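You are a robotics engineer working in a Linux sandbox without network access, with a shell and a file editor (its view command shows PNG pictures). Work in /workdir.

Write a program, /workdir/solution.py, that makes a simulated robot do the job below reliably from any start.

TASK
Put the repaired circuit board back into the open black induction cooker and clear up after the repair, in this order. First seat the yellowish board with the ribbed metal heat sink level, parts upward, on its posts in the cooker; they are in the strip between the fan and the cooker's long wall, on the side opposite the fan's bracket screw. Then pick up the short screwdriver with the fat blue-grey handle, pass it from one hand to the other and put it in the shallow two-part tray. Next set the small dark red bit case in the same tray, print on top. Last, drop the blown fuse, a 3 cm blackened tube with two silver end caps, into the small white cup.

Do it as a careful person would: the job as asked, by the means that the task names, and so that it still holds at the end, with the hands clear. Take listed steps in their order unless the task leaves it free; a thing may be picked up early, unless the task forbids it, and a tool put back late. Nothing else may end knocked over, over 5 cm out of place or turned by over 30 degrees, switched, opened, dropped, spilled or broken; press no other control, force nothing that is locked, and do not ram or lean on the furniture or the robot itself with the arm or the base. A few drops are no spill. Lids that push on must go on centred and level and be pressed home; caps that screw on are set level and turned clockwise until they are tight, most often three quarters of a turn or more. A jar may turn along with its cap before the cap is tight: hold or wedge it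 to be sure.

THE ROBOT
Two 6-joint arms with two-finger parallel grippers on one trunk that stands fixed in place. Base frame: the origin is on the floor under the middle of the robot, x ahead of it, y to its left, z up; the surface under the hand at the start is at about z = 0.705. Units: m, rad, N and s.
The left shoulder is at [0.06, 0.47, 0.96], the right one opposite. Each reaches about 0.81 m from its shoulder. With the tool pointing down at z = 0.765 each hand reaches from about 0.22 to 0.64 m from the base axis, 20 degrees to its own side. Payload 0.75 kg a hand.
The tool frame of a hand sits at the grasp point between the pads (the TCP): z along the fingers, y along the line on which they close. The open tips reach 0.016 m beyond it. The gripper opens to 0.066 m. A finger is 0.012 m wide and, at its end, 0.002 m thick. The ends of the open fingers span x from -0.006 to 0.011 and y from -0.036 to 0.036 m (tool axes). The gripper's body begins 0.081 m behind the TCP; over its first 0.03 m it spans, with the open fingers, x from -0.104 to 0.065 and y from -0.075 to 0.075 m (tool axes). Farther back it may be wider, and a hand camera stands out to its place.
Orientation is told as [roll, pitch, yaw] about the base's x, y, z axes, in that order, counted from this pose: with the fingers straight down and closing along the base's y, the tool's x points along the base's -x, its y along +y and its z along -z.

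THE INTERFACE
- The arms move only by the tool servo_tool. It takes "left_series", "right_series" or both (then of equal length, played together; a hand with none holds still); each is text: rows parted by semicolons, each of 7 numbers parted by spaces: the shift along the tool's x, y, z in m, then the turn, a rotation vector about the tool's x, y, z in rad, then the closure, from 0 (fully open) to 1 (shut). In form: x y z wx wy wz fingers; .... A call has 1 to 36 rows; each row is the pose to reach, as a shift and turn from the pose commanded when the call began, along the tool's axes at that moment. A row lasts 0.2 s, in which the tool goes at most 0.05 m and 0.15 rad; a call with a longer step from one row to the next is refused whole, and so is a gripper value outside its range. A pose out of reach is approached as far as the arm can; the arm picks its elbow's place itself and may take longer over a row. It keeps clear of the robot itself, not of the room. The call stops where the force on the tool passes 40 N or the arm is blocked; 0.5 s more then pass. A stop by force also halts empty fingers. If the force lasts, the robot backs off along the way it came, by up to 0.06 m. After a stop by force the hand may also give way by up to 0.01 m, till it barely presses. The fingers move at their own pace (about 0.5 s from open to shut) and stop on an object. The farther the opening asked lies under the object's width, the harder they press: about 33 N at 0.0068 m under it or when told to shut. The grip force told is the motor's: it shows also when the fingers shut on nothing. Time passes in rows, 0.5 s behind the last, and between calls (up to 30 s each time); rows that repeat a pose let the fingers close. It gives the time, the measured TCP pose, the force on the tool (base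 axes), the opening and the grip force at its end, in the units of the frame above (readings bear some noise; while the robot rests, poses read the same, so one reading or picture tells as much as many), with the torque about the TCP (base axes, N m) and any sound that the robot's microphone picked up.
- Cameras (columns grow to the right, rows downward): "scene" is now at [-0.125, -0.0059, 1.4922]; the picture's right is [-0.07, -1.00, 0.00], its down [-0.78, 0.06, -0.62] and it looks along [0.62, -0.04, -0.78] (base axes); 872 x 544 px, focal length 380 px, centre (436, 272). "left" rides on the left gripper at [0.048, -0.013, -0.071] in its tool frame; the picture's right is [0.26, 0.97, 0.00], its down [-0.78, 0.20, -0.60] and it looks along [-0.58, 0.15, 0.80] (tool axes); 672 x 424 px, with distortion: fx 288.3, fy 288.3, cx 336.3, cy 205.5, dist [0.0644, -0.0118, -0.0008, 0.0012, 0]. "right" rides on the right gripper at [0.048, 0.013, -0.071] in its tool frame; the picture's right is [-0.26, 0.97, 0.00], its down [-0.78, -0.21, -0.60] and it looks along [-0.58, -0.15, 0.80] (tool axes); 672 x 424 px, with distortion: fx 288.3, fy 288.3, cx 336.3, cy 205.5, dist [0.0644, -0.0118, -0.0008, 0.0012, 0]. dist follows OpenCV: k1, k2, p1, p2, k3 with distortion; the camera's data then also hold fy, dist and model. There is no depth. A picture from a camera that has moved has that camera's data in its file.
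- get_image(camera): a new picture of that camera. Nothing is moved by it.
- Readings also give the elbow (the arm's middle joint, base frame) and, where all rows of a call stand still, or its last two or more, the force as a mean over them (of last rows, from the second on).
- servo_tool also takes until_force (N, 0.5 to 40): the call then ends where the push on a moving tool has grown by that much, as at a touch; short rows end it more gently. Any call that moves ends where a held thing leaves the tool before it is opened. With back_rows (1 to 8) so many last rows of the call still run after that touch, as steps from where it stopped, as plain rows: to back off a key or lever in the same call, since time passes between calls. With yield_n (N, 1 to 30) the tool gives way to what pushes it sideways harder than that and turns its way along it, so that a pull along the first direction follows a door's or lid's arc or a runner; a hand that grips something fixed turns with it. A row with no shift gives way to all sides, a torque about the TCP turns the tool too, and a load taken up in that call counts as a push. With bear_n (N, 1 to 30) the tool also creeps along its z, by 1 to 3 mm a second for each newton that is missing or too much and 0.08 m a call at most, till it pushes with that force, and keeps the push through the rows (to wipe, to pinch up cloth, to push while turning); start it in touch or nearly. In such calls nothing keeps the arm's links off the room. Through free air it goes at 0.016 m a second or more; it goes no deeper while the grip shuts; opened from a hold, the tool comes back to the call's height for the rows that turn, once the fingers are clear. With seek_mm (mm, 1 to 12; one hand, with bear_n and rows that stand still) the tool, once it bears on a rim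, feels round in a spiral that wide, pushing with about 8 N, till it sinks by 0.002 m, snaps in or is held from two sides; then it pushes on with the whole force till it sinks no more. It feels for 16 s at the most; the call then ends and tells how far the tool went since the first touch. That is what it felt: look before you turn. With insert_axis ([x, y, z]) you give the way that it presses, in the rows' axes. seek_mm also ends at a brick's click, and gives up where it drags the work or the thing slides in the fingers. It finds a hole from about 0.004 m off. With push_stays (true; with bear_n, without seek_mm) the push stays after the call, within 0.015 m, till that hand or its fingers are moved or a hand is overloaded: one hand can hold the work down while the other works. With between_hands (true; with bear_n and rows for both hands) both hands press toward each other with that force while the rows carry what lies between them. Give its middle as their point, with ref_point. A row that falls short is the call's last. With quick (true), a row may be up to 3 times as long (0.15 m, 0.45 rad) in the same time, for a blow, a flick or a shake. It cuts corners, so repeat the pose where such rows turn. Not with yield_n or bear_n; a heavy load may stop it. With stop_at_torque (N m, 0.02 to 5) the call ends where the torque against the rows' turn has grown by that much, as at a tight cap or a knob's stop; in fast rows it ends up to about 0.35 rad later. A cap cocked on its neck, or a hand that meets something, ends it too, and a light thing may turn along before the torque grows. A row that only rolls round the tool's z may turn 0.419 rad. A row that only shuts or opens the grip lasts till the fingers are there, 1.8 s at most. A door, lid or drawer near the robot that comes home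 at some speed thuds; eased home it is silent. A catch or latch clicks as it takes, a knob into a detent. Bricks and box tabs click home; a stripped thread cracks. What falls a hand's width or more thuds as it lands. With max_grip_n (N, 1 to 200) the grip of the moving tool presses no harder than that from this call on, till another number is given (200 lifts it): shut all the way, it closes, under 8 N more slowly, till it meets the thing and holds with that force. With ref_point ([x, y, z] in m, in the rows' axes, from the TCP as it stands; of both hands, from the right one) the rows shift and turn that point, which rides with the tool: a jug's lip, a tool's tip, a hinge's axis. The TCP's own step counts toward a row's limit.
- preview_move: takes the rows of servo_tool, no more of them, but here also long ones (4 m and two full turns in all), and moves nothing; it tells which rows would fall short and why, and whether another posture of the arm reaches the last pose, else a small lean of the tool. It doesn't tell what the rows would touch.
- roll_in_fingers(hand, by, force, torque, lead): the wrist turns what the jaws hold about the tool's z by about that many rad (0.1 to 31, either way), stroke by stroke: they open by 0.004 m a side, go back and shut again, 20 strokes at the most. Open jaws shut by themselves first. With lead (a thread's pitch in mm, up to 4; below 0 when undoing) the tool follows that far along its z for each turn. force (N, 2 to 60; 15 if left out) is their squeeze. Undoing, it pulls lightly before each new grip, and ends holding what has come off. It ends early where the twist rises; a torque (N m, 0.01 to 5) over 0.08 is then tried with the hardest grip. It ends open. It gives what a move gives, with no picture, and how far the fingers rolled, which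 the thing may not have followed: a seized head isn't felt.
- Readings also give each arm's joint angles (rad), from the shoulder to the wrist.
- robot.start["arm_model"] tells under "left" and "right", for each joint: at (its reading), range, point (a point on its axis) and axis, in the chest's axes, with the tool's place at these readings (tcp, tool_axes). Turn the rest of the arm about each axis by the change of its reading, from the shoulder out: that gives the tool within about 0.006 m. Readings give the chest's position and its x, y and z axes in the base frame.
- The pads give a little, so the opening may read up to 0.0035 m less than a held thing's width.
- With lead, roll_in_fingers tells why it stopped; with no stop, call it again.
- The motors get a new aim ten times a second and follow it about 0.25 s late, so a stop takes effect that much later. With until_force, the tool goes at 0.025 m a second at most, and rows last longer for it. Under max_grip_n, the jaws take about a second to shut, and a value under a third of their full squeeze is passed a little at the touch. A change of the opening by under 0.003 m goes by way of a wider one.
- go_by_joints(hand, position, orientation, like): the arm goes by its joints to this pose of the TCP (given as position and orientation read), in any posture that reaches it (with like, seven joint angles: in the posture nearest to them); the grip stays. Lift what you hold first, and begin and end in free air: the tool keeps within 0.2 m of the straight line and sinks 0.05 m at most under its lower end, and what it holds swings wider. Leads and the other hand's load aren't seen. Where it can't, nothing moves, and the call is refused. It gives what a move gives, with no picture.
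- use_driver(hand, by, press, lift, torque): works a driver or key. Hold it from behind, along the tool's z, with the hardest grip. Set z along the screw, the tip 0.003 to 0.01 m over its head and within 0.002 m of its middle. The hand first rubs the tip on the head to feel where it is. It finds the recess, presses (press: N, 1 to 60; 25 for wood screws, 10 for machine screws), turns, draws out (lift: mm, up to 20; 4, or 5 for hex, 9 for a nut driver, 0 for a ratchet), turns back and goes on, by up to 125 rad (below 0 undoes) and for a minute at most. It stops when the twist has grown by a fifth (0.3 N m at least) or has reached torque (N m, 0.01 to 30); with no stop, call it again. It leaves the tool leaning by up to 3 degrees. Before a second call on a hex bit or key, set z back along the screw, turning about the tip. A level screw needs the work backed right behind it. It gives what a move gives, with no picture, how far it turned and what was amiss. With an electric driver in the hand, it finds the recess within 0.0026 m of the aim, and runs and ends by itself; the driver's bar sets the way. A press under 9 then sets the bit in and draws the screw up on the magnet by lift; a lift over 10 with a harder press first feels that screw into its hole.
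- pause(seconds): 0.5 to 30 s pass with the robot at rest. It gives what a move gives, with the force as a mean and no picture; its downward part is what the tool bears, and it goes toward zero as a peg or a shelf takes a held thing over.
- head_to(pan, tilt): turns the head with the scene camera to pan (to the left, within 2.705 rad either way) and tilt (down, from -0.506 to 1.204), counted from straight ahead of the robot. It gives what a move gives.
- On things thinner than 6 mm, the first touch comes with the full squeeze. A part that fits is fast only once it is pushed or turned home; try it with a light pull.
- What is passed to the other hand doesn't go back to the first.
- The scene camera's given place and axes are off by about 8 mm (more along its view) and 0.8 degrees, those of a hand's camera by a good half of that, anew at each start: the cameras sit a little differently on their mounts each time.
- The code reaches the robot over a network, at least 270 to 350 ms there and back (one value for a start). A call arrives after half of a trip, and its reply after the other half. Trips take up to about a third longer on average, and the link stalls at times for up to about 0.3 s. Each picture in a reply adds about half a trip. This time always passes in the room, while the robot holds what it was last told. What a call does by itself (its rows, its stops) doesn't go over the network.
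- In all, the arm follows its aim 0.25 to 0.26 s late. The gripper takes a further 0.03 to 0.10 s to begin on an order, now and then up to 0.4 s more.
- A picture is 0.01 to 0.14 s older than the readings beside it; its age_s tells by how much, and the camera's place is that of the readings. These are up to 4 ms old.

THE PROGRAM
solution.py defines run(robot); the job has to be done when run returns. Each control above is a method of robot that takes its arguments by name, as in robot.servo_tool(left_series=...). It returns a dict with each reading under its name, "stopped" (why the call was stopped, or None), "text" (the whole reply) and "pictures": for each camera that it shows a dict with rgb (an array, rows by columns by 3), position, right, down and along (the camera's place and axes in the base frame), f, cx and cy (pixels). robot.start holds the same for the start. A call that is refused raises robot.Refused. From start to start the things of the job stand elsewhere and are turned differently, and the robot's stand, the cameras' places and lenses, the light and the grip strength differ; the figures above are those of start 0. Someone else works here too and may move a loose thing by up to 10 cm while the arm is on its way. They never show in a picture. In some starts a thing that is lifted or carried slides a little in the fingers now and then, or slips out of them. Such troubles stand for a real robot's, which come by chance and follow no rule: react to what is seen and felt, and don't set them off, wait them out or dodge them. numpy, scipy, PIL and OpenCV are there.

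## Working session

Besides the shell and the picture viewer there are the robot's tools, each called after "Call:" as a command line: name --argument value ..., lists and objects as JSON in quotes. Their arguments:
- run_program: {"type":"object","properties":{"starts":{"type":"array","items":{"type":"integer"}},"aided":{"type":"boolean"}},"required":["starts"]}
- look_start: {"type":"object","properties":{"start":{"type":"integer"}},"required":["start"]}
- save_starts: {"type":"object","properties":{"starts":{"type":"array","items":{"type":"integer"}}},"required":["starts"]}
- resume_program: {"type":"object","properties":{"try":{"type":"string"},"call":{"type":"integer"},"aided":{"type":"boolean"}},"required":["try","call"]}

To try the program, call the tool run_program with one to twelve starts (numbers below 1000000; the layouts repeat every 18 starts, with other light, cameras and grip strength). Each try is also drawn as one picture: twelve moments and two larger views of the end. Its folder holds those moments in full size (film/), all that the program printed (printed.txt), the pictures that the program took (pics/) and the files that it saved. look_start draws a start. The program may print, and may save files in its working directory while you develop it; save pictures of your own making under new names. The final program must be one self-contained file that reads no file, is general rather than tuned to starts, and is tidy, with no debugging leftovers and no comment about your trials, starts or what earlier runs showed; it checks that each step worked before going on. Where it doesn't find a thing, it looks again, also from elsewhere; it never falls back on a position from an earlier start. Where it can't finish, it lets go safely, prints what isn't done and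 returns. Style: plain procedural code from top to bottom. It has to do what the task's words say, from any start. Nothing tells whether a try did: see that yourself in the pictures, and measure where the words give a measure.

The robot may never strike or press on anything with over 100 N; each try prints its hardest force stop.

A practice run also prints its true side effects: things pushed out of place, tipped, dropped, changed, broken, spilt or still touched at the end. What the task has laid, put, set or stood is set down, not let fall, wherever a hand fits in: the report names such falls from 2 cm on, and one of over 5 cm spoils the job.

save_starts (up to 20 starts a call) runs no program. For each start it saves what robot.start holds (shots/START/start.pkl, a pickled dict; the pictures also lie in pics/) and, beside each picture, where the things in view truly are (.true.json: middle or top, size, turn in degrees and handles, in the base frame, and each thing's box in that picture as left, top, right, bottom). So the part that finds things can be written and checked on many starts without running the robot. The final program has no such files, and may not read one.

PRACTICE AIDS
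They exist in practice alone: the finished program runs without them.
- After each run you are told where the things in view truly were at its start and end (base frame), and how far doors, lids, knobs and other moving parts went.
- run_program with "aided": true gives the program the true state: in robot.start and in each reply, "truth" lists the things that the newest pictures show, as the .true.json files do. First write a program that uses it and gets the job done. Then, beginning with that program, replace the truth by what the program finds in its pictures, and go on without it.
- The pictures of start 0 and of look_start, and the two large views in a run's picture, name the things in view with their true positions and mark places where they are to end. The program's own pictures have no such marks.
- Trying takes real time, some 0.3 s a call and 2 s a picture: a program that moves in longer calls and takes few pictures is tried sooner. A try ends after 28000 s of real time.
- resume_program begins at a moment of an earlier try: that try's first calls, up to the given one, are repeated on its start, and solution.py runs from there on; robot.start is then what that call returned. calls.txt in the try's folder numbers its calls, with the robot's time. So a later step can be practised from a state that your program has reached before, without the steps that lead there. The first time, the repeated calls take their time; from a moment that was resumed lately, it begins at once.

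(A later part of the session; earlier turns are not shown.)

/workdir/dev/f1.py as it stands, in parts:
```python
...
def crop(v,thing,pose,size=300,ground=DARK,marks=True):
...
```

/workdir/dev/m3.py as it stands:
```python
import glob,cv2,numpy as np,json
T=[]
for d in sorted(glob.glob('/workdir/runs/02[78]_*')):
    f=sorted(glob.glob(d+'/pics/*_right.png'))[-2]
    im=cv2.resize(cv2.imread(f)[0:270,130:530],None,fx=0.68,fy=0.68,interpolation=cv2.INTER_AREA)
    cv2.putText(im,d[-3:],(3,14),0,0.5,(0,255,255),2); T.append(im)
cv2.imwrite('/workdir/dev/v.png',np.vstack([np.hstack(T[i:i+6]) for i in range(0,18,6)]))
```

View /workdir/dev/v1.png

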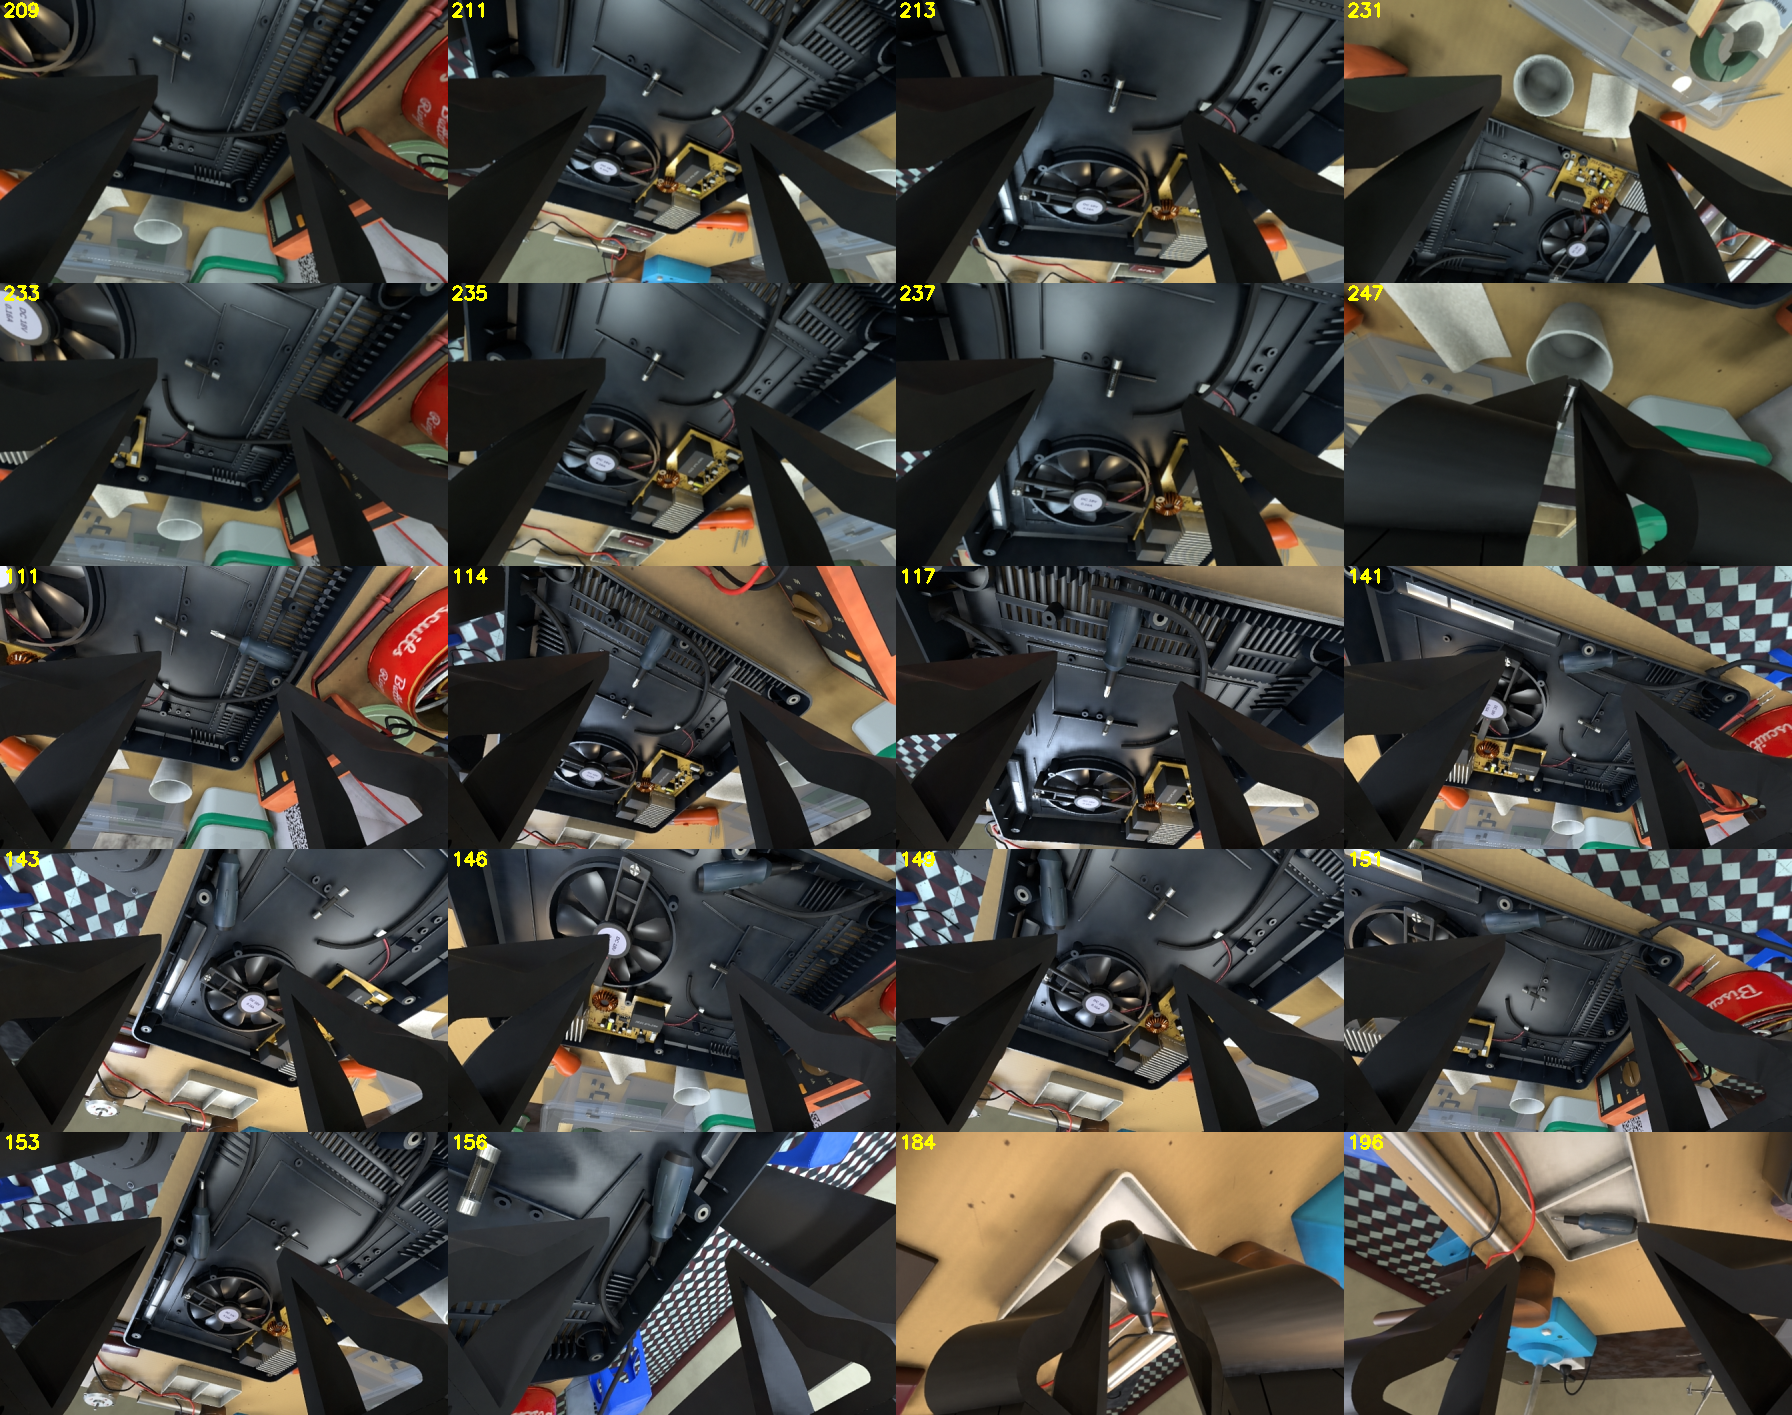

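Call:
run_program --starts '[369,370,371,372,373,374,375,376,377]'

```text
start 369: the program ran to its end; ended at 574 s after 213 calls; force stops 0; side effects: none; picture: runs/032_start369/film.png
truly, at the start (base frame, m): cooker circuit board middle [0.496, -0.079, 0.756], turned -116.0 degrees; stubby screwdriver middle [0.422, 0.168, 0.717], turned -90.0 degrees; sorting tray middle [0.478, -0.289, 0.716], turned -180.0 degrees; dark red bit case middle [0.355, -0.216, 0.713], turned 176.0 degrees; blackened fuse middle [0.43, 0.089, 0.716], turned -90.0 degrees; parts washing cup middle [0.64, 0.129, 0.73], turned -93.0 degrees; red-tipped tester probe middle [0.388, -0.173, 0.716], turned 3.0 degrees; black-tipped tester probe middle [0.386, -0.16, 0.716], turned 3.0 degrees; flat steel bar middle [0.362, -0.172, 0.708], turned -178.0 degrees; fan bracket screw middle [0.367, -0.027, 0.729], turned -88.0 degrees; cooker fan rotor middle [0.431, -0.034, 0.718], turned to -0.0 degrees (shut 0.0, open 360.0); fan motor middle [0.339, -0.37, 0.726], turned -70.0 degrees; red tester lead middle [0.476, -0.362, 0.734]; black tester lead middle [0.461, -0.373, 0.731]; lamp shade middle [0.655, -0.292, 1.047], turned to -0.0 degrees (shut -25.0, open 25.0); induction cooker base middle [0.448, 0.034, 0.725], turned -88.0 degrees
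truly, at the end (base frame, m): cooker circuit board middle [0.542, -0.036, 0.728], turned -88.0 degrees; cooker's board posts top [0.541, -0.035, 0.715], turned -88.0 degrees; stubby screwdriver middle [0.527, -0.293, 0.717], turned -60.0 degrees; sorting tray middle [0.48, -0.288, 0.716], turned -180.0 degrees; dark red bit case middle [0.442, -0.275, 0.716], turned -90.0 degrees; blackened fuse middle [0.641, 0.139, 0.712], turned -18.0 degrees; parts washing cup middle [0.638, 0.129, 0.73], turned -94.0 degrees; cooker mains cord middle [0.342, 0.32, 0.752]; stiff wire offcut middle [0.357, 0.348, 0.753], turned -9.0 degrees; stiff wire offcut middle [0.366, 0.325, 0.755], turned -5.0 degrees; stiff wire offcut middle [0.361, 0.343, 0.747], turned 128.0 degrees; bridge rectifier middle [0.331, 0.339, 0.734], turned -119.0 degrees; turntable motor middle [0.376, 0.365, 0.757], turned -81.0 degrees; stiff wire offcut middle [0.379, 0.329, 0.757], turned 53.0 degrees; ceramic terminal middle [0.35, 0.373, 0.737], turned 143.0 degrees; relay middle [0.362, 0.315, 0.74], turned -103.0 degrees
truly, parts that move: cooker fan rotor turns from 0 (shut) to 360 (open) degrees: -0 at the start, -0 to -0 on the way, 0 at the end; lamp shade turns from -25 (shut) to 25 (open) degrees: -0 at the start, -0 to -0 on the way, -0 at the end; digital multimeter dial turns from 0 (shut) to 135 (open) degrees: -0 at the start, -0 to -0 on the way, -0 at the end; torch switch slides from 0 (shut) to 5 (open) mm: 0 at the start, 0 to 0 on the way, 0 at the end; lamp switch slides from 0 (shut) to 8 (open) mm: 8 at the start, 8 to 8 on the way, 8 at the end; small fan rotor turns from 0 (shut) to 360 (open) degrees: 0 at the start, 0 to 0 on the way, 0 at the end
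A setback in setting the bit case in the tray: the bit case slipped out of the right hand.

start 370: the program ran to its end; ended at 531 s after 187 calls; force stops 0; side effects: none; picture: runs/032_start370/film.png
truly, at the start (base frame, m): cooker circuit board middle [0.446, 0.021, 0.756], turned -116.0 degrees; cooker's board posts top [0.491, 0.065, 0.715], turned -88.0 degrees; stubby screwdriver middle [0.372, 0.268, 0.717], turned -90.0 degrees; sorting tray middle [0.45, -0.18, 0.716], turned -90.0 degrees; dark red bit case middle [0.356, -0.167, 0.713], turned 86.0 degrees; blackened fuse middle [0.38, 0.189, 0.716], turned -90.0 degrees; parts washing cup middle [0.59, 0.24, 0.73], turned -90.0 degrees; lamp shade middle [0.605, -0.192, 1.047], turned to -0.0 degrees (shut -25.0, open 25.0); induction cooker base middle [0.398, 0.134, 0.725], turned -88.0 degrees; cooker fan rotor middle [0.381, 0.066, 0.718], turned to -0.0 degrees (shut 0.0, open 360.0); red-tipped tester probe middle [0.338, -0.073, 0.716], turned 3.0 degrees; black-tipped tester probe middle [0.336, -0.06, 0.716], turned 3.0 degrees; flat steel bar middle [0.312, -0.072, 0.708], turned -178.0 degrees; digital multimeter dial middle [0.453, 0.367, 0.743], turned to -0.0 degrees (shut 0.0, open 135.0); fan motor middle [0.289, -0.27, 0.726], turned -70.0 degrees; black tester lead middle [0.411, -0.273, 0.732]
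truly, at the end (base frame, m): cooker circuit board middle [0.491, 0.067, 0.728], turned -90.0 degrees; cooker's board posts top [0.491, 0.065, 0.715], turned -88.0 degrees; stubby screwdriver middle [0.45, -0.194, 0.717], turned 166.0 degrees; sorting tray middle [0.451, -0.18, 0.716], turned -90.0 degrees; dark red bit case middle [0.455, -0.141, 0.716], turned 180.0 degrees; blackened fuse middle [0.593, 0.237, 0.712], turned -27.0 degrees; parts washing cup middle [0.59, 0.24, 0.73], turned -90.0 degrees; cooker mains cord middle [0.292, 0.42, 0.752]; stiff wire offcut middle [0.316, 0.425, 0.755], turned -5.0 degrees; stiff wire offcut middle [0.329, 0.429, 0.757], turned 53.0 degrees; stiff wire offcut middle [0.307, 0.448, 0.753], turned -9.0 degrees; relay middle [0.312, 0.415, 0.74], turned -103.0 degrees; stiff wire offcut middle [0.311, 0.443, 0.747], turned 128.0 degrees; bridge rectifier middle [0.281, 0.439, 0.734], turned -119.0 degrees; turntable motor middle [0.326, 0.465, 0.757], turned -81.0 degrees; fan motor middle [0.289, -0.27, 0.726], turned -70.0 degrees
truly, parts that move: lamp shade turns from -25 (shut) to 25 (open) degrees: -0 at the start, -0 to -0 on the way, -0 at the end; cooker fan rotor turns from 0 (shut) to 360 (open) degrees: -0 at the start, -0 to -0 on the way, 0 at the end; digital multimeter dial turns from 0 (shut) to 135 (open) degrees: -0 at the start, -0 to -0 on the way, -0 at the end; torch switch slides from 0 (shut) to 5 (open) mm: 0 at the start, 0 to 0 on the way, 0 at the end; clamp meter jaw lever turns from 0 (shut) to 24 (open) degrees: -0 at the start, -0 to -0 on the way, -0 at the end; small fan rotor turns from 0 (shut) to 360 (open) degrees: 0 at the start, 0 to 0 on the way, 0 at the end

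start 371: the program ran to its end; ended at 548 s after 199 calls; force stops 0; side effects: none; picture: runs/032_start371/film.png
truly, at the start (base frame, m): cooker circuit board middle [0.496, -0.079, 0.756], turned -116.0 degrees; cooker's board posts top [0.541, -0.035, 0.715], turned -88.0 degrees; stubby screwdriver middle [0.422, 0.168, 0.717], turned -90.0 degrees; sorting tray middle [0.513, -0.287, 0.716], turned -6.0 degrees; dark red bit case middle [0.347, -0.247, 0.713], turned 56.0 degrees; blackened fuse middle [0.43, 0.089, 0.716], turned -90.0 degrees; parts washing cup middle [0.642, 0.121, 0.73], turned 172.0 degrees; lamp shade middle [0.655, -0.292, 1.047], turned to -0.0 degrees (shut -25.0, open 25.0); red tester lead middle [0.477, -0.362, 0.733]; black tester lead middle [0.461, -0.373, 0.731]; fan bracket screw middle [0.367, -0.027, 0.729], turned -88.0 degrees; fan motor middle [0.339, -0.37, 0.726], turned -70.0 degrees; induction cooker base middle [0.448, 0.034, 0.725], turned -88.0 degrees; round steel tube middle [0.493, -0.394, 0.716], turned -2.0 degrees; red-tipped tester probe middle [0.388, -0.173, 0.716], turned 3.0 degrees; cooker mains cord middle [0.342, 0.32, 0.752]
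truly, at the end (base frame, m): cooker circuit board middle [0.544, -0.035, 0.728], turned -88.0 degrees; cooker's board posts top [0.542, -0.036, 0.715], turned -88.0 degrees; stubby screwdriver middle [0.551, -0.294, 0.717], turned -67.0 degrees; sorting tray middle [0.513, -0.287, 0.716], turned -6.0 degrees; dark red bit case middle [0.48, -0.278, 0.716], turned 54.0 degrees; blackened fuse middle [0.64, 0.123, 0.712], turned -66.0 degrees; parts washing cup middle [0.64, 0.121, 0.73], turned 173.0 degrees; cooker mains cord middle [0.342, 0.32, 0.752]; stiff wire offcut middle [0.357, 0.348, 0.753], turned -9.0 degrees; stiff wire offcut middle [0.366, 0.325, 0.755], turned -5.0 degrees; stiff wire offcut middle [0.361, 0.343, 0.747], turned 128.0 degrees; bridge rectifier middle [0.331, 0.339, 0.734], turned -119.0 degrees; turntable motor middle [0.376, 0.365, 0.757], turned -81.0 degrees; stiff wire offcut middle [0.379, 0.329, 0.757], turned 53.0 degrees; relay middle [0.362, 0.315, 0.74], turned -103.0 degrees; fan motor middle [0.339, -0.37, 0.726], turned -70.0 degrees
truly, parts that move: lamp shade turns from -25 (shut) to 25 (open) degrees: -0 at the start, -0 to -0 on the way, -0 at the end; cooker fan rotor turns from 0 (shut) to 360 (open) degrees: -0 at the start, -0 to -0 on the way, 0 at the end; digital multimeter dial turns from 0 (shut) to 135 (open) degrees: -0 at the start, -0 to -0 on the way, -0 at the end; torch switch slides from 0 (shut) to 5 (open) mm: 0 at the start, 0 to 0 on the way, 0 at the end; small fan rotor turns from 0 (shut) to 360 (open) degrees: 0 at the start, 0 to 0 on the way, 0 at the end; clamp meter jaw lever turns from 0 (shut) to 24 (open) degrees: -0 at the start, -0 to -0 on the way, -0 at the end

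start 372: the program ran to its end; ended at 535 s after 202 calls; force stops 0; side effects: none; picture: runs/032_start372/film.png
truly, at the start (base frame, m): cooker circuit board middle [0.496, -0.029, 0.756], turned -116.0 degrees; stubby screwdriver middle [0.422, 0.218, 0.717], turned -90.0 degrees; sorting tray middle [0.551, -0.209, 0.716], turned -2.0 degrees; dark red bit case middle [0.394, -0.218, 0.713], turned -138.0 degrees; blackened fuse middle [0.43, 0.139, 0.716], turned -90.0 degrees; parts washing cup middle [0.64, 0.19, 0.73], turned -90.0 degrees; lamp shade middle [0.655, -0.242, 1.047], turned to -0.0 degrees (shut -25.0, open 25.0); fan bracket screw middle [0.367, 0.023, 0.729], turned -88.0 degrees; red-tipped tester probe middle [0.388, -0.123, 0.716], turned 3.0 degrees; black-tipped tester probe middle [0.386, -0.11, 0.716], turned 3.0 degrees; flat steel bar middle [0.362, -0.122, 0.708], turned -178.0 degrees; induction cooker base middle [0.448, 0.084, 0.725], turned -88.0 degrees; fan motor middle [0.339, -0.32, 0.726], turned -70.0 degrees; cooker fan rotor middle [0.431, 0.016, 0.718], turned to -0.0 degrees (shut 0.0, open 360.0); black tester lead middle [0.461, -0.323, 0.731]; red tester lead middle [0.476, -0.312, 0.729]
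truly, at the end (base frame, m): cooker circuit board middle [0.541, 0.013, 0.728], turned -88.0 degrees; cooker's board posts top [0.543, 0.014, 0.715], turned -88.0 degrees; stubby screwdriver middle [0.581, -0.21, 0.717], turned -111.0 degrees; sorting tray middle [0.551, -0.209, 0.716], turned -2.0 degrees; dark red bit case middle [0.517, -0.208, 0.716], turned 179.0 degrees; parts washing cup middle [0.64, 0.19, 0.73], turned -90.0 degrees; cooker mains cord middle [0.343, 0.37, 0.752]; stiff wire offcut middle [0.366, 0.375, 0.755], turned -5.0 degrees; stiff wire offcut middle [0.357, 0.398, 0.753], turned -9.0 degrees; stiff wire offcut middle [0.379, 0.379, 0.757], turned 53.0 degrees; stiff wire offcut middle [0.361, 0.393, 0.747], turned 128.0 degrees; bridge rectifier middle [0.331, 0.389, 0.734], turned -119.0 degrees; relay middle [0.362, 0.365, 0.74], turned -103.0 degrees; turntable motor middle [0.376, 0.415, 0.757], turned -81.0 degrees; fan motor middle [0.339, -0.32, 0.726], turned -70.0 degrees; red biscuit tin middle [0.363, 0.393, 0.737], turned -90.0 degrees
truly, parts that move: lamp shade turns from -25 (shut) to 25 (open) degrees: -0 at the start, -0 to -0 on the way, -0 at the end; cooker fan rotor turns from 0 (shut) to 360 (open) degrees: -0 at the start, -0 to -0 on the way, 0 at the end; digital multimeter dial turns from 0 (shut) to 135 (open) degrees: -0 at the start, -0 to -0 on the way, -0 at the end; torch switch slides from 0 (shut) to 5 (open) mm: 0 at the start, 0 to 0 on the way, 0 at the end; small fan rotor turns from 0 (shut) to 360 (open) degrees: 0 at the start, 0 to 0 on the way, 0 at the end

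start 373: the program ran to its end; ended at 529 s after 196 calls; force stops 0; side effects: none; picture: runs/032_start373/film.png
truly, at the start (base frame, m): cooker circuit board middle [0.446, 0.021, 0.756], turned -116.0 degrees; cooker's board posts top [0.491, 0.065, 0.715], turned -88.0 degrees; stubby screwdriver middle [0.372, 0.268, 0.717], turned -90.0 degrees; sorting tray middle [0.459, -0.177, 0.716], turned -1.0 degrees; dark red bit case middle [0.282, -0.162, 0.713], turned 91.0 degrees; blackened fuse middle [0.38, 0.189, 0.716], turned -90.0 degrees; parts washing cup middle [0.59, 0.24, 0.73], turned -90.0 degrees; digital multimeter dial middle [0.453, 0.367, 0.743], turned to -0.0 degrees (shut 0.0, open 135.0); induction cooker base middle [0.398, 0.134, 0.725], turned -88.0 degrees; digital multimeter middle [0.469, 0.383, 0.743], turned 6.0 degrees; red meter lead middle [0.439, 0.432, 0.77]; red meter probe middle [0.319, 0.355, 0.71], turned 176.0 degrees; black meter probe middle [0.324, 0.363, 0.71], turned 174.0 degrees; stiff wire offcut middle [0.316, 0.425, 0.755], turned -5.0 degrees; fan bracket screw middle [0.317, 0.073, 0.729], turned -88.0 degrees; capacitor middle [0.342, 0.415, 0.737], turned 105.0 degrees
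truly, at the end (base frame, m): cooker circuit board middle [0.49, 0.068, 0.728], turned -90.0 degrees; cooker's board posts top [0.492, 0.065, 0.715], turned -88.0 degrees; stubby screwdriver middle [0.504, -0.184, 0.717], turned -61.0 degrees; sorting tray middle [0.46, -0.176, 0.716], turned -1.0 degrees; dark red bit case middle [0.427, -0.173, 0.716], turned 178.0 degrees; blackened fuse middle [0.588, 0.236, 0.712], turned -50.0 degrees; parts washing cup middle [0.59, 0.24, 0.73], turned -90.0 degrees; cooker mains cord middle [0.292, 0.42, 0.752]; stiff wire offcut middle [0.316, 0.425, 0.755], turned -5.0 degrees; stiff wire offcut middle [0.329, 0.429, 0.757], turned 53.0 degrees; relay middle [0.312, 0.415, 0.74], turned -103.0 degrees; stiff wire offcut middle [0.307, 0.448, 0.753], turned -9.0 degrees; stiff wire offcut middle [0.311, 0.443, 0.747], turned 128.0 degrees; bridge rectifier middle [0.281, 0.439, 0.734], turned -119.0 degrees; turntable motor middle [0.326, 0.465, 0.757], turned -81.0 degrees; fan motor middle [0.289, -0.27, 0.726], turned -70.0 degrees
truly, parts that move: digital multimeter dial turns from 0 (shut) to 135 (open) degrees: -0 at the start, -0 to -0 on the way, -0 at the end; cooker fan rotor turns from 0 (shut) to 360 (open) degrees: -0 at the start, -0 to -0 on the way, -0 at the end; torch switch slides from 0 (shut) to 5 (open) mm: 0 at the start, 0 to 0 on the way, 0 at the end; clamp meter jaw lever turns from 0 (shut) to 24 (open) degrees: -0 at the start, -0 to -0 on the way, -0 at the end; small fan rotor turns from 0 (shut) to 360 (open) degrees: 0 at the start, 0 to 0 on the way, 0 at the end

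start 374: the program ran to its end; ended at 531 s after 194 calls; force stops 0; side effects: none; picture: runs/032_start374/film.png
truly, at the start (base frame, m): cooker circuit board middle [0.446, -0.029, 0.756], turned -116.0 degrees; stubby screwdriver middle [0.371, 0.218, 0.717], turned -90.0 degrees; sorting tray middle [0.48, -0.205, 0.716], turned 87.0 degrees; dark red bit case middle [0.318, -0.2, 0.713], turned -21.0 degrees; blackened fuse middle [0.38, 0.139, 0.716], turned -90.0 degrees; parts washing cup middle [0.591, 0.16, 0.73], turned 85.0 degrees; fan bracket screw middle [0.317, 0.023, 0.729], turned -88.0 degrees; induction cooker base middle [0.398, 0.084, 0.725], turned -88.0 degrees; black-tipped tester probe middle [0.336, -0.11, 0.716], turned 3.0 degrees; red-tipped tester probe middle [0.338, -0.123, 0.716], turned 3.0 degrees; flat steel bar middle [0.312, -0.122, 0.708], turned -178.0 degrees; stiff wire offcut middle [0.316, 0.375, 0.755], turned -5.0 degrees; cooker mains cord middle [0.292, 0.37, 0.752]; cooker fan rotor middle [0.381, 0.016, 0.718], turned to -0.0 degrees (shut 0.0, open 360.0); red meter probe middle [0.319, 0.305, 0.71], turned 176.0 degrees; stiff wire offcut middle [0.329, 0.379, 0.757], turned 53.0 degrees
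truly, at the end (base frame, m): cooker circuit board middle [0.491, 0.015, 0.728], turned -88.0 degrees; cooker's board posts top [0.491, 0.015, 0.715], turned -88.0 degrees; stubby screwdriver middle [0.486, -0.25, 0.717], turned -35.0 degrees; sorting tray middle [0.48, -0.206, 0.716], turned 88.0 degrees; dark red bit case middle [0.484, -0.171, 0.716], turned -23.0 degrees; blackened fuse middle [0.587, 0.162, 0.712], turned -48.0 degrees; parts washing cup middle [0.591, 0.16, 0.73], turned 85.0 degrees; cooker mains cord middle [0.292, 0.37, 0.752]; stiff wire offcut middle [0.316, 0.375, 0.755], turned -5.0 degrees; stiff wire offcut middle [0.329, 0.379, 0.757], turned 53.0 degrees; stiff wire offcut middle [0.307, 0.399, 0.753], turned -9.0 degrees; stiff wire offcut middle [0.311, 0.393, 0.747], turned 128.0 degrees; turntable motor middle [0.326, 0.415, 0.757], turned -81.0 degrees; relay middle [0.312, 0.365, 0.74], turned -103.0 degrees; bridge rectifier middle [0.28, 0.389, 0.734], turned -119.0 degrees; capacitor middle [0.342, 0.365, 0.737], turned 105.0 degrees
truly, parts that move: cooker fan rotor turns from 0 (shut) to 360 (open) degrees: -0 at the start, -0 to -0 on the way, -0 at the end; torch switch slides from 0 (shut) to 5 (open) mm: 0 at the start, 0 to 0 on the way, 0 at the end; digital multimeter dial turns from 0 (shut) to 135 (open) degrees: -0 at the start, -0 to -0 on the way, -0 at the end; small fan rotor turns from 0 (shut) to 360 (open) degrees: 0 at the start, 0 to 0 on the way, 0 at the end; clamp meter jaw lever turns from 0 (shut) to 24 (open) degrees: -0 at the start, -0 to -0 on the way, -0 at the end; clamp meter dial turns from 0 (shut) to 120 (open) degrees: 0 at the start, 0 to 0 on the way, 0 at the end

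start 375: the program ran to its end; ended at 526 s after 188 calls; force stops 0; side effects: none; picture: runs/032_start375/film.png
truly, at the start (base frame, m): cooker circuit board middle [0.446, 0.021, 0.756], turned -116.0 degrees; cooker's board posts top [0.491, 0.065, 0.715], turned -88.0 degrees; stubby screwdriver middle [0.372, 0.268, 0.717], turned -90.0 degrees; sorting tray middle [0.447, -0.175, 0.716], turned -178.0 degrees; dark red bit case middle [0.291, -0.121, 0.713], turned -21.0 degrees; blackened fuse middle [0.38, 0.189, 0.716], turned -90.0 degrees; parts washing cup middle [0.59, 0.24, 0.73], turned -90.0 degrees; induction cooker base middle [0.398, 0.134, 0.725], turned -88.0 degrees; lamp shade middle [0.605, -0.192, 1.047], turned to -0.0 degrees (shut -25.0, open 25.0); cooker fan rotor middle [0.381, 0.066, 0.718], turned to -0.0 degrees (shut 0.0, open 360.0); digital multimeter dial middle [0.453, 0.367, 0.743], turned to -0.0 degrees (shut 0.0, open 135.0); red meter probe middle [0.319, 0.355, 0.71], turned 176.0 degrees; digital multimeter middle [0.469, 0.383, 0.743], turned 6.0 degrees; black meter probe middle [0.324, 0.363, 0.71], turned 174.0 degrees; red meter lead middle [0.439, 0.432, 0.77]; stiff wire offcut middle [0.316, 0.425, 0.755], turned -5.0 degrees
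truly, at the end (base frame, m): cooker circuit board middle [0.49, 0.065, 0.728], turned -88.0 degrees; cooker's board posts top [0.491, 0.065, 0.715], turned -88.0 degrees; stubby screwdriver middle [0.476, -0.179, 0.717], turned -118.0 degrees; sorting tray middle [0.444, -0.174, 0.716], turned -178.0 degrees; dark red bit case middle [0.409, -0.174, 0.716], turned 93.0 degrees; blackened fuse middle [0.591, 0.239, 0.712], turned -28.0 degrees; parts washing cup middle [0.59, 0.24, 0.73], turned -90.0 degrees; cooker mains cord middle [0.292, 0.42, 0.752]; stiff wire offcut middle [0.316, 0.425, 0.755], turned -5.0 degrees; stiff wire offcut middle [0.329, 0.429, 0.757], turned 53.0 degrees; relay middle [0.312, 0.415, 0.74], turned -103.0 degrees; stiff wire offcut middle [0.307, 0.448, 0.753], turned -9.0 degrees; stiff wire offcut middle [0.311, 0.443, 0.747], turned 128.0 degrees; fan motor middle [0.289, -0.27, 0.726], turned -70.0 degrees; bridge rectifier middle [0.281, 0.439, 0.734], turned -119.0 degrees; turntable motor middle [0.326, 0.465, 0.757], turned -81.0 degrees
truly, parts that move: lamp shade turns from -25 (shut) to 25 (open) degrees: -0 at the start, -0 to -0 on the way, -0 at the end; cooker fan rotor turns from 0 (shut) to 360 (open) degrees: -0 at the start, -0 to -0 on the way, 0 at the end; digital multimeter dial turns from 0 (shut) to 135 (open) degrees: -0 at the start, -0 to -0 on the way, -0 at the end; torch switch slides from 0 (shut) to 5 (open) mm: 0 at the start, 0 to 0 on the way, 0 at the end; clamp meter jaw lever turns from 0 (shut) to 24 (open) degrees: -0 at the start, -0 to -0 on the way, -0 at the end; small fan rotor turns from 0 (shut) to 360 (open) degrees: 0 at the start, 0 to 0 on the way, 0 at the end

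start 376: the program ran to its end; ended at 504 s after 183 calls; force stops 0; side effects: none; picture: runs/032_start376/film.png
truly, at the start (base frame, m): cooker circuit board middle [0.496, -0.079, 0.756], turned -116.0 degrees; cooker's board posts top [0.541, -0.035, 0.715], turned -88.0 degrees; stubby screwdriver middle [0.422, 0.168, 0.717], turned -90.0 degrees; sorting tray middle [0.482, -0.283, 0.716], turned 169.0 degrees; dark red bit case middle [0.344, -0.236, 0.713], turned -26.0 degrees; blackened fuse middle [0.43, 0.089, 0.716], turned -90.0 degrees; parts washing cup middle [0.64, 0.14, 0.73], turned -90.0 degrees; induction cooker base middle [0.448, 0.034, 0.725], turned -88.0 degrees; digital multimeter dial middle [0.503, 0.267, 0.743], turned to -0.0 degrees (shut 0.0, open 135.0); fan bracket screw middle [0.367, -0.027, 0.729], turned -88.0 degrees; red meter probe middle [0.369, 0.255, 0.71], turned 176.0 degrees; stiff wire offcut middle [0.366, 0.325, 0.755], turned -5.0 degrees; black meter probe middle [0.374, 0.263, 0.71], turned 174.0 degrees; cooker mains cord middle [0.342, 0.32, 0.752]; stiff wire offcut middle [0.379, 0.329, 0.757], turned 53.0 degrees; capacitor middle [0.392, 0.315, 0.737], turned 105.0 degrees
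truly, at the end (base frame, m): cooker circuit board middle [0.541, -0.034, 0.728], turned -87.0 degrees; cooker's board posts top [0.541, -0.035, 0.715], turned -88.0 degrees; stubby screwdriver middle [0.439, -0.276, 0.717], turned -132.0 degrees; sorting tray middle [0.482, -0.283, 0.716], turned 169.0 degrees; dark red bit case middle [0.519, -0.29, 0.716], turned -11.0 degrees; blackened fuse middle [0.639, 0.135, 0.712], turned -60.0 degrees; parts washing cup middle [0.64, 0.14, 0.73], turned -90.0 degrees; cooker mains cord middle [0.342, 0.32, 0.752]; stiff wire offcut middle [0.357, 0.348, 0.753], turned -9.0 degrees; stiff wire offcut middle [0.366, 0.325, 0.755], turned -5.0 degrees; stiff wire offcut middle [0.361, 0.343, 0.747], turned 128.0 degrees; turntable motor middle [0.376, 0.365, 0.757], turned -81.0 degrees; bridge rectifier middle [0.331, 0.339, 0.734], turned -119.0 degrees; stiff wire offcut middle [0.379, 0.329, 0.757], turned 53.0 degrees; ceramic terminal middle [0.35, 0.373, 0.737], turned 143.0 degrees; relay middle [0.362, 0.315, 0.74], turned -103.0 degrees
truly, parts that move: digital multimeter dial turns from 0 (shut) to 135 (open) degrees: -0 at the start, -0 to -0 on the way, -0 at the end; cooker fan rotor turns from 0 (shut) to 360 (open) degrees: -0 at the start, -0 to -0 on the way, -0 at the end; torch switch slides from 0 (shut) to 5 (open) mm: 0 at the start, 0 to 0 on the way, 0 at the end; small fan rotor turns from 0 (shut) to 360 (open) degrees: 0 at the start, 0 to 0 on the way, 0 at the end

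start 377: the program ran to its end; ended at 625 s after 217 calls; force stops 0; side effects: none; picture: runs/032_start377/film.png
truly, at the start (base frame, m): cooker circuit board middle [0.496, 0.021, 0.756], turned -116.0 degrees; stubby screwdriver middle [0.422, 0.268, 0.717], turned -90.0 degrees; sorting tray middle [0.561, -0.162, 0.716], turned -102.0 degrees; dark red bit case middle [0.458, -0.132, 0.713], turned -101.0 degrees; blackened fuse middle [0.43, 0.189, 0.716], turned -90.0 degrees; parts washing cup middle [0.64, 0.24, 0.73], turned -90.0 degrees; digital multimeter dial middle [0.503, 0.367, 0.743], turned to -0.0 degrees (shut 0.0, open 135.0); red meter lead middle [0.489, 0.432, 0.77]; digital multimeter middle [0.519, 0.383, 0.743], turned 6.0 degrees; needle multimeter dial middle [0.577, 0.494, 0.861], turned to 0.0 degrees (shut 0.0, open 80.0); black meter lead middle [0.468, 0.458, 0.774]; stiff wire offcut middle [0.366, 0.425, 0.755], turned -5.0 degrees; stiff wire offcut middle [0.379, 0.429, 0.757], turned 53.0 degrees; capacitor middle [0.392, 0.415, 0.737], turned 105.0 degrees; cooker mains cord middle [0.342, 0.42, 0.752]; relay middle [0.362, 0.415, 0.74], turned -103.0 degrees
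truly, at the end (base frame, m): cooker circuit board middle [0.543, 0.064, 0.728], turned -89.0 degrees; cooker's board posts top [0.544, 0.064, 0.715], turned -89.0 degrees; stubby screwdriver middle [0.566, -0.12, 0.717], turned -36.0 degrees; sorting tray middle [0.561, -0.162, 0.716], turned -102.0 degrees; dark red bit case middle [0.559, -0.194, 0.716], turned 179.0 degrees; blackened fuse middle [0.636, 0.241, 0.712], turned -13.0 degrees; parts washing cup middle [0.64, 0.24, 0.73], turned -90.0 degrees; cooker mains cord middle [0.344, 0.422, 0.752]; stiff wire offcut middle [0.366, 0.425, 0.755], turned -5.0 degrees; bridge rectifier middle [0.331, 0.439, 0.734], turned -119.0 degrees; stiff wire offcut middle [0.357, 0.448, 0.753], turned -9.0 degrees; relay middle [0.362, 0.415, 0.74], turned -103.0 degrees; stiff wire offcut middle [0.379, 0.429, 0.757], turned 53.0 degrees; stiff wire offcut middle [0.361, 0.443, 0.747], turned 128.0 degrees; fan motor middle [0.339, -0.27, 0.726], turned -70.0 degrees; turntable motor middle [0.376, 0.465, 0.757], turned -81.0 degrees
truly, parts that move: digital multimeter dial turns from 0 (shut) to 135 (open) degrees: -0 at the start, -0 to -0 on the way, -0 at the end; needle multimeter dial turns from 0 (shut) to 80 (open) degrees: 0 at the start, 0 to 0 on the way, 0 at the end; cooker fan rotor turns from 0 (shut) to 360 (open) degrees: -0 at the start, -0 to 0.3 on the way, 0.3 at the end; torch switch slides from 0 (shut) to 5 (open) mm: 0 at the start, 0 to 0 on the way, 0 at the end; clamp meter jaw lever turns from 0 (shut) to 24 (open) degrees: -0 at the start, -0 to -0 on the way, -0 at the end; lamp switch slides from 0 (shut) to 8 (open) mm: 8 at the start, 8 to 8 on the way, 8 at the end; lamp shade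 turns from -25 (shut) to 25 (open) degrees: -0 at the start, -0 to -0 on the way, -0 at the end; small fan rotor turns from 0 (shut) to 360 (open) degrees: 0 at the start, 0 to 0 on the way, 0 at the end
A setback in passing the screwdriver into the tray: the screwdriver slipped out of the left hand.
```

```bash
cd /workdir; cmp solution.py dev/solution_031.py && echo same; for d in runs/03[12]_*; do echo "$d: $(cat $d/printed.txt | tr '\n' '|') $(cmp $d/solution.py solution.py && echo same)"; done; for s in 369 372 377; do echo "== $s"; ls runs/032_start$s/pics | grep png | tail -36 | tr '\n' ' '; echo; done; sed -i 's/02\[78\]_/03[12]_/' dev/m3.py; python dev/m3.py; cp dev/v.png dev/v_tray.png
```

```text
same
runs/031_start360:  same
runs/031_start361: A setback in dropping the fuse into the cup: the left hand missed the fuse.| same
runs/031_start362: A setback in passing the screwdriver into the tray: the screwdriver slipped out of the left hand.| same
runs/031_start363:  same
runs/031_start364:  same
runs/031_start365:  same
runs/031_start366:  same
runs/031_start367:  same
runs/031_start368:  same
runs/032_start369: A setback in setting the bit case in the tray: the bit case slipped out of the right hand.| same
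runs/032_start370:  same
runs/032_start371:  same
runs/032_start372:  same
runs/032_start373:  same
runs/032_start374:  same
runs/032_start375:  same
runs/032_start376:  same
runs/032_start377: A setback in passing the screwdriver into the tray: the screwdriver slipped out of the left hand.| same
== 369
054_right.png 073_right.png 076_right.png 085_right.png 091_right.png 099_right.png 102_right.png 105_right.png 107_right.png 111_left.png 114_left.png 116_left.png 144_right.png 159_right.png 161_right.png 164_right.png 166_right.png 168_right.png 170_right.png 173_right.png 183_right.png 186_right.png 188_right.png 190_right.png 193_right.png 201_right.png 211_right.png 213_right.png 218_left.png 220_left.png 222_left.png 224_left.png 227_left.png 235_left.png 245_left.png 247_left.png 
== 372
039_right.png 041_right.png 044_right.png 049_right.png 052_right.png 055_right.png 070_right.png 076_right.png 085_right.png 094_right.png 103_right.png 105_right.png 108_right.png 110_right.png 114_left.png 117_left.png 120_left.png 143_right.png 161_right.png 164_right.png 166_right.png 169_right.png 171_right.png 173_right.png 175_right.png 184_right.png 194_right.png 196_right.png 201_left.png 203_left.png 205_left.png 207_left.png 209_left.png 224_left.png 234_left.png 236_left.png 
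== 377
056_left.png 072_left.png 075_left.png 084_left.png 093_left.png 102_left.png 105_left.png 109_right.png 112_right.png 116_left.png 119_left.png 121_left.png 136_right.png 139_right.png 144_left.png 146_left.png 149_left.png 175_right.png 187_right.png 189_right.png 192_right.png 194_right.png 196_right.png 198_right.png 201_right.png 209_right.png 220_right.png 222_right.png 227_left.png 229_left.png 231_left.png 233_left.png 235_left.png 244_left.png 253_left.png 256_left.png 
```

View /workdir/dev/v_tray.png

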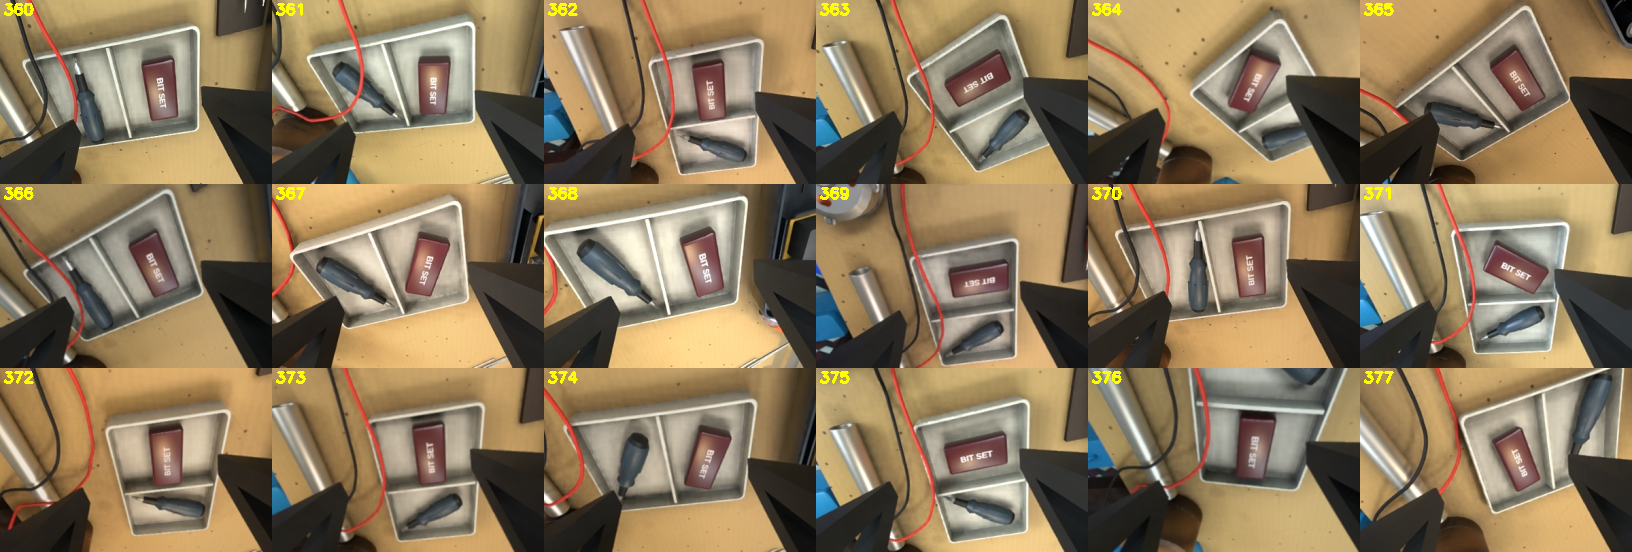

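```bash
cd /workdir; python - <<'E'
import cv2,numpy as np,glob
def pic(s,i,crop=None):
    im=cv2.imread(glob.glob('/workdir/runs/032_start%d/pics/%s_*.png'%(s,i))[0])
    if crop: im=im[crop[0]:crop[1],crop[2]:crop[3]]
    im=cv2.resize(im,(448,283),interpolation=cv2.INTER_CUBIC if crop else cv2.INTER_AREA); cv2.putText(im,'%d/%s'%(s,i),(3,16),0,0.6,(0,255,255),2); return im
rows=[[pic(372,'224'),pic(372,'234'),pic(372,'234',(50,190,195,417)),pic(372,'236',(50,190,195,417))],
      [pic(369,i) for i in ('164','173','183','193')],[pic(377,i) for i in ('116','121','144','149')]]
cv2.imwrite('/workdir/dev/v1.png',np.vstack([np.hstack(r) for r in rows]))
T=[]
for d in sorted(glob.glob('/workdir/runs/03[12]_*')):
    im=cv2.imread(sorted(glob.glob(d+'/film/*.png'))[-1]); h,w=im.shape[:2]
    im=cv2.resize(im[int(.12*h):int(.68*h),int(.12*w):int(.88*w)],(448,206),interpolation=cv2.INTER_AREA); cv2.putText(im,d[-3:],(3,14),0,0.5,(0,255,255),2); T.append(im)
T+=[0*T[0]]*2
cv2.imwrite('/workdir/dev/v2.png',np.vstack([np.hstack(T[i:i+4]) for i in range(0,20,4)]))
E
```

```text
(no output)
```

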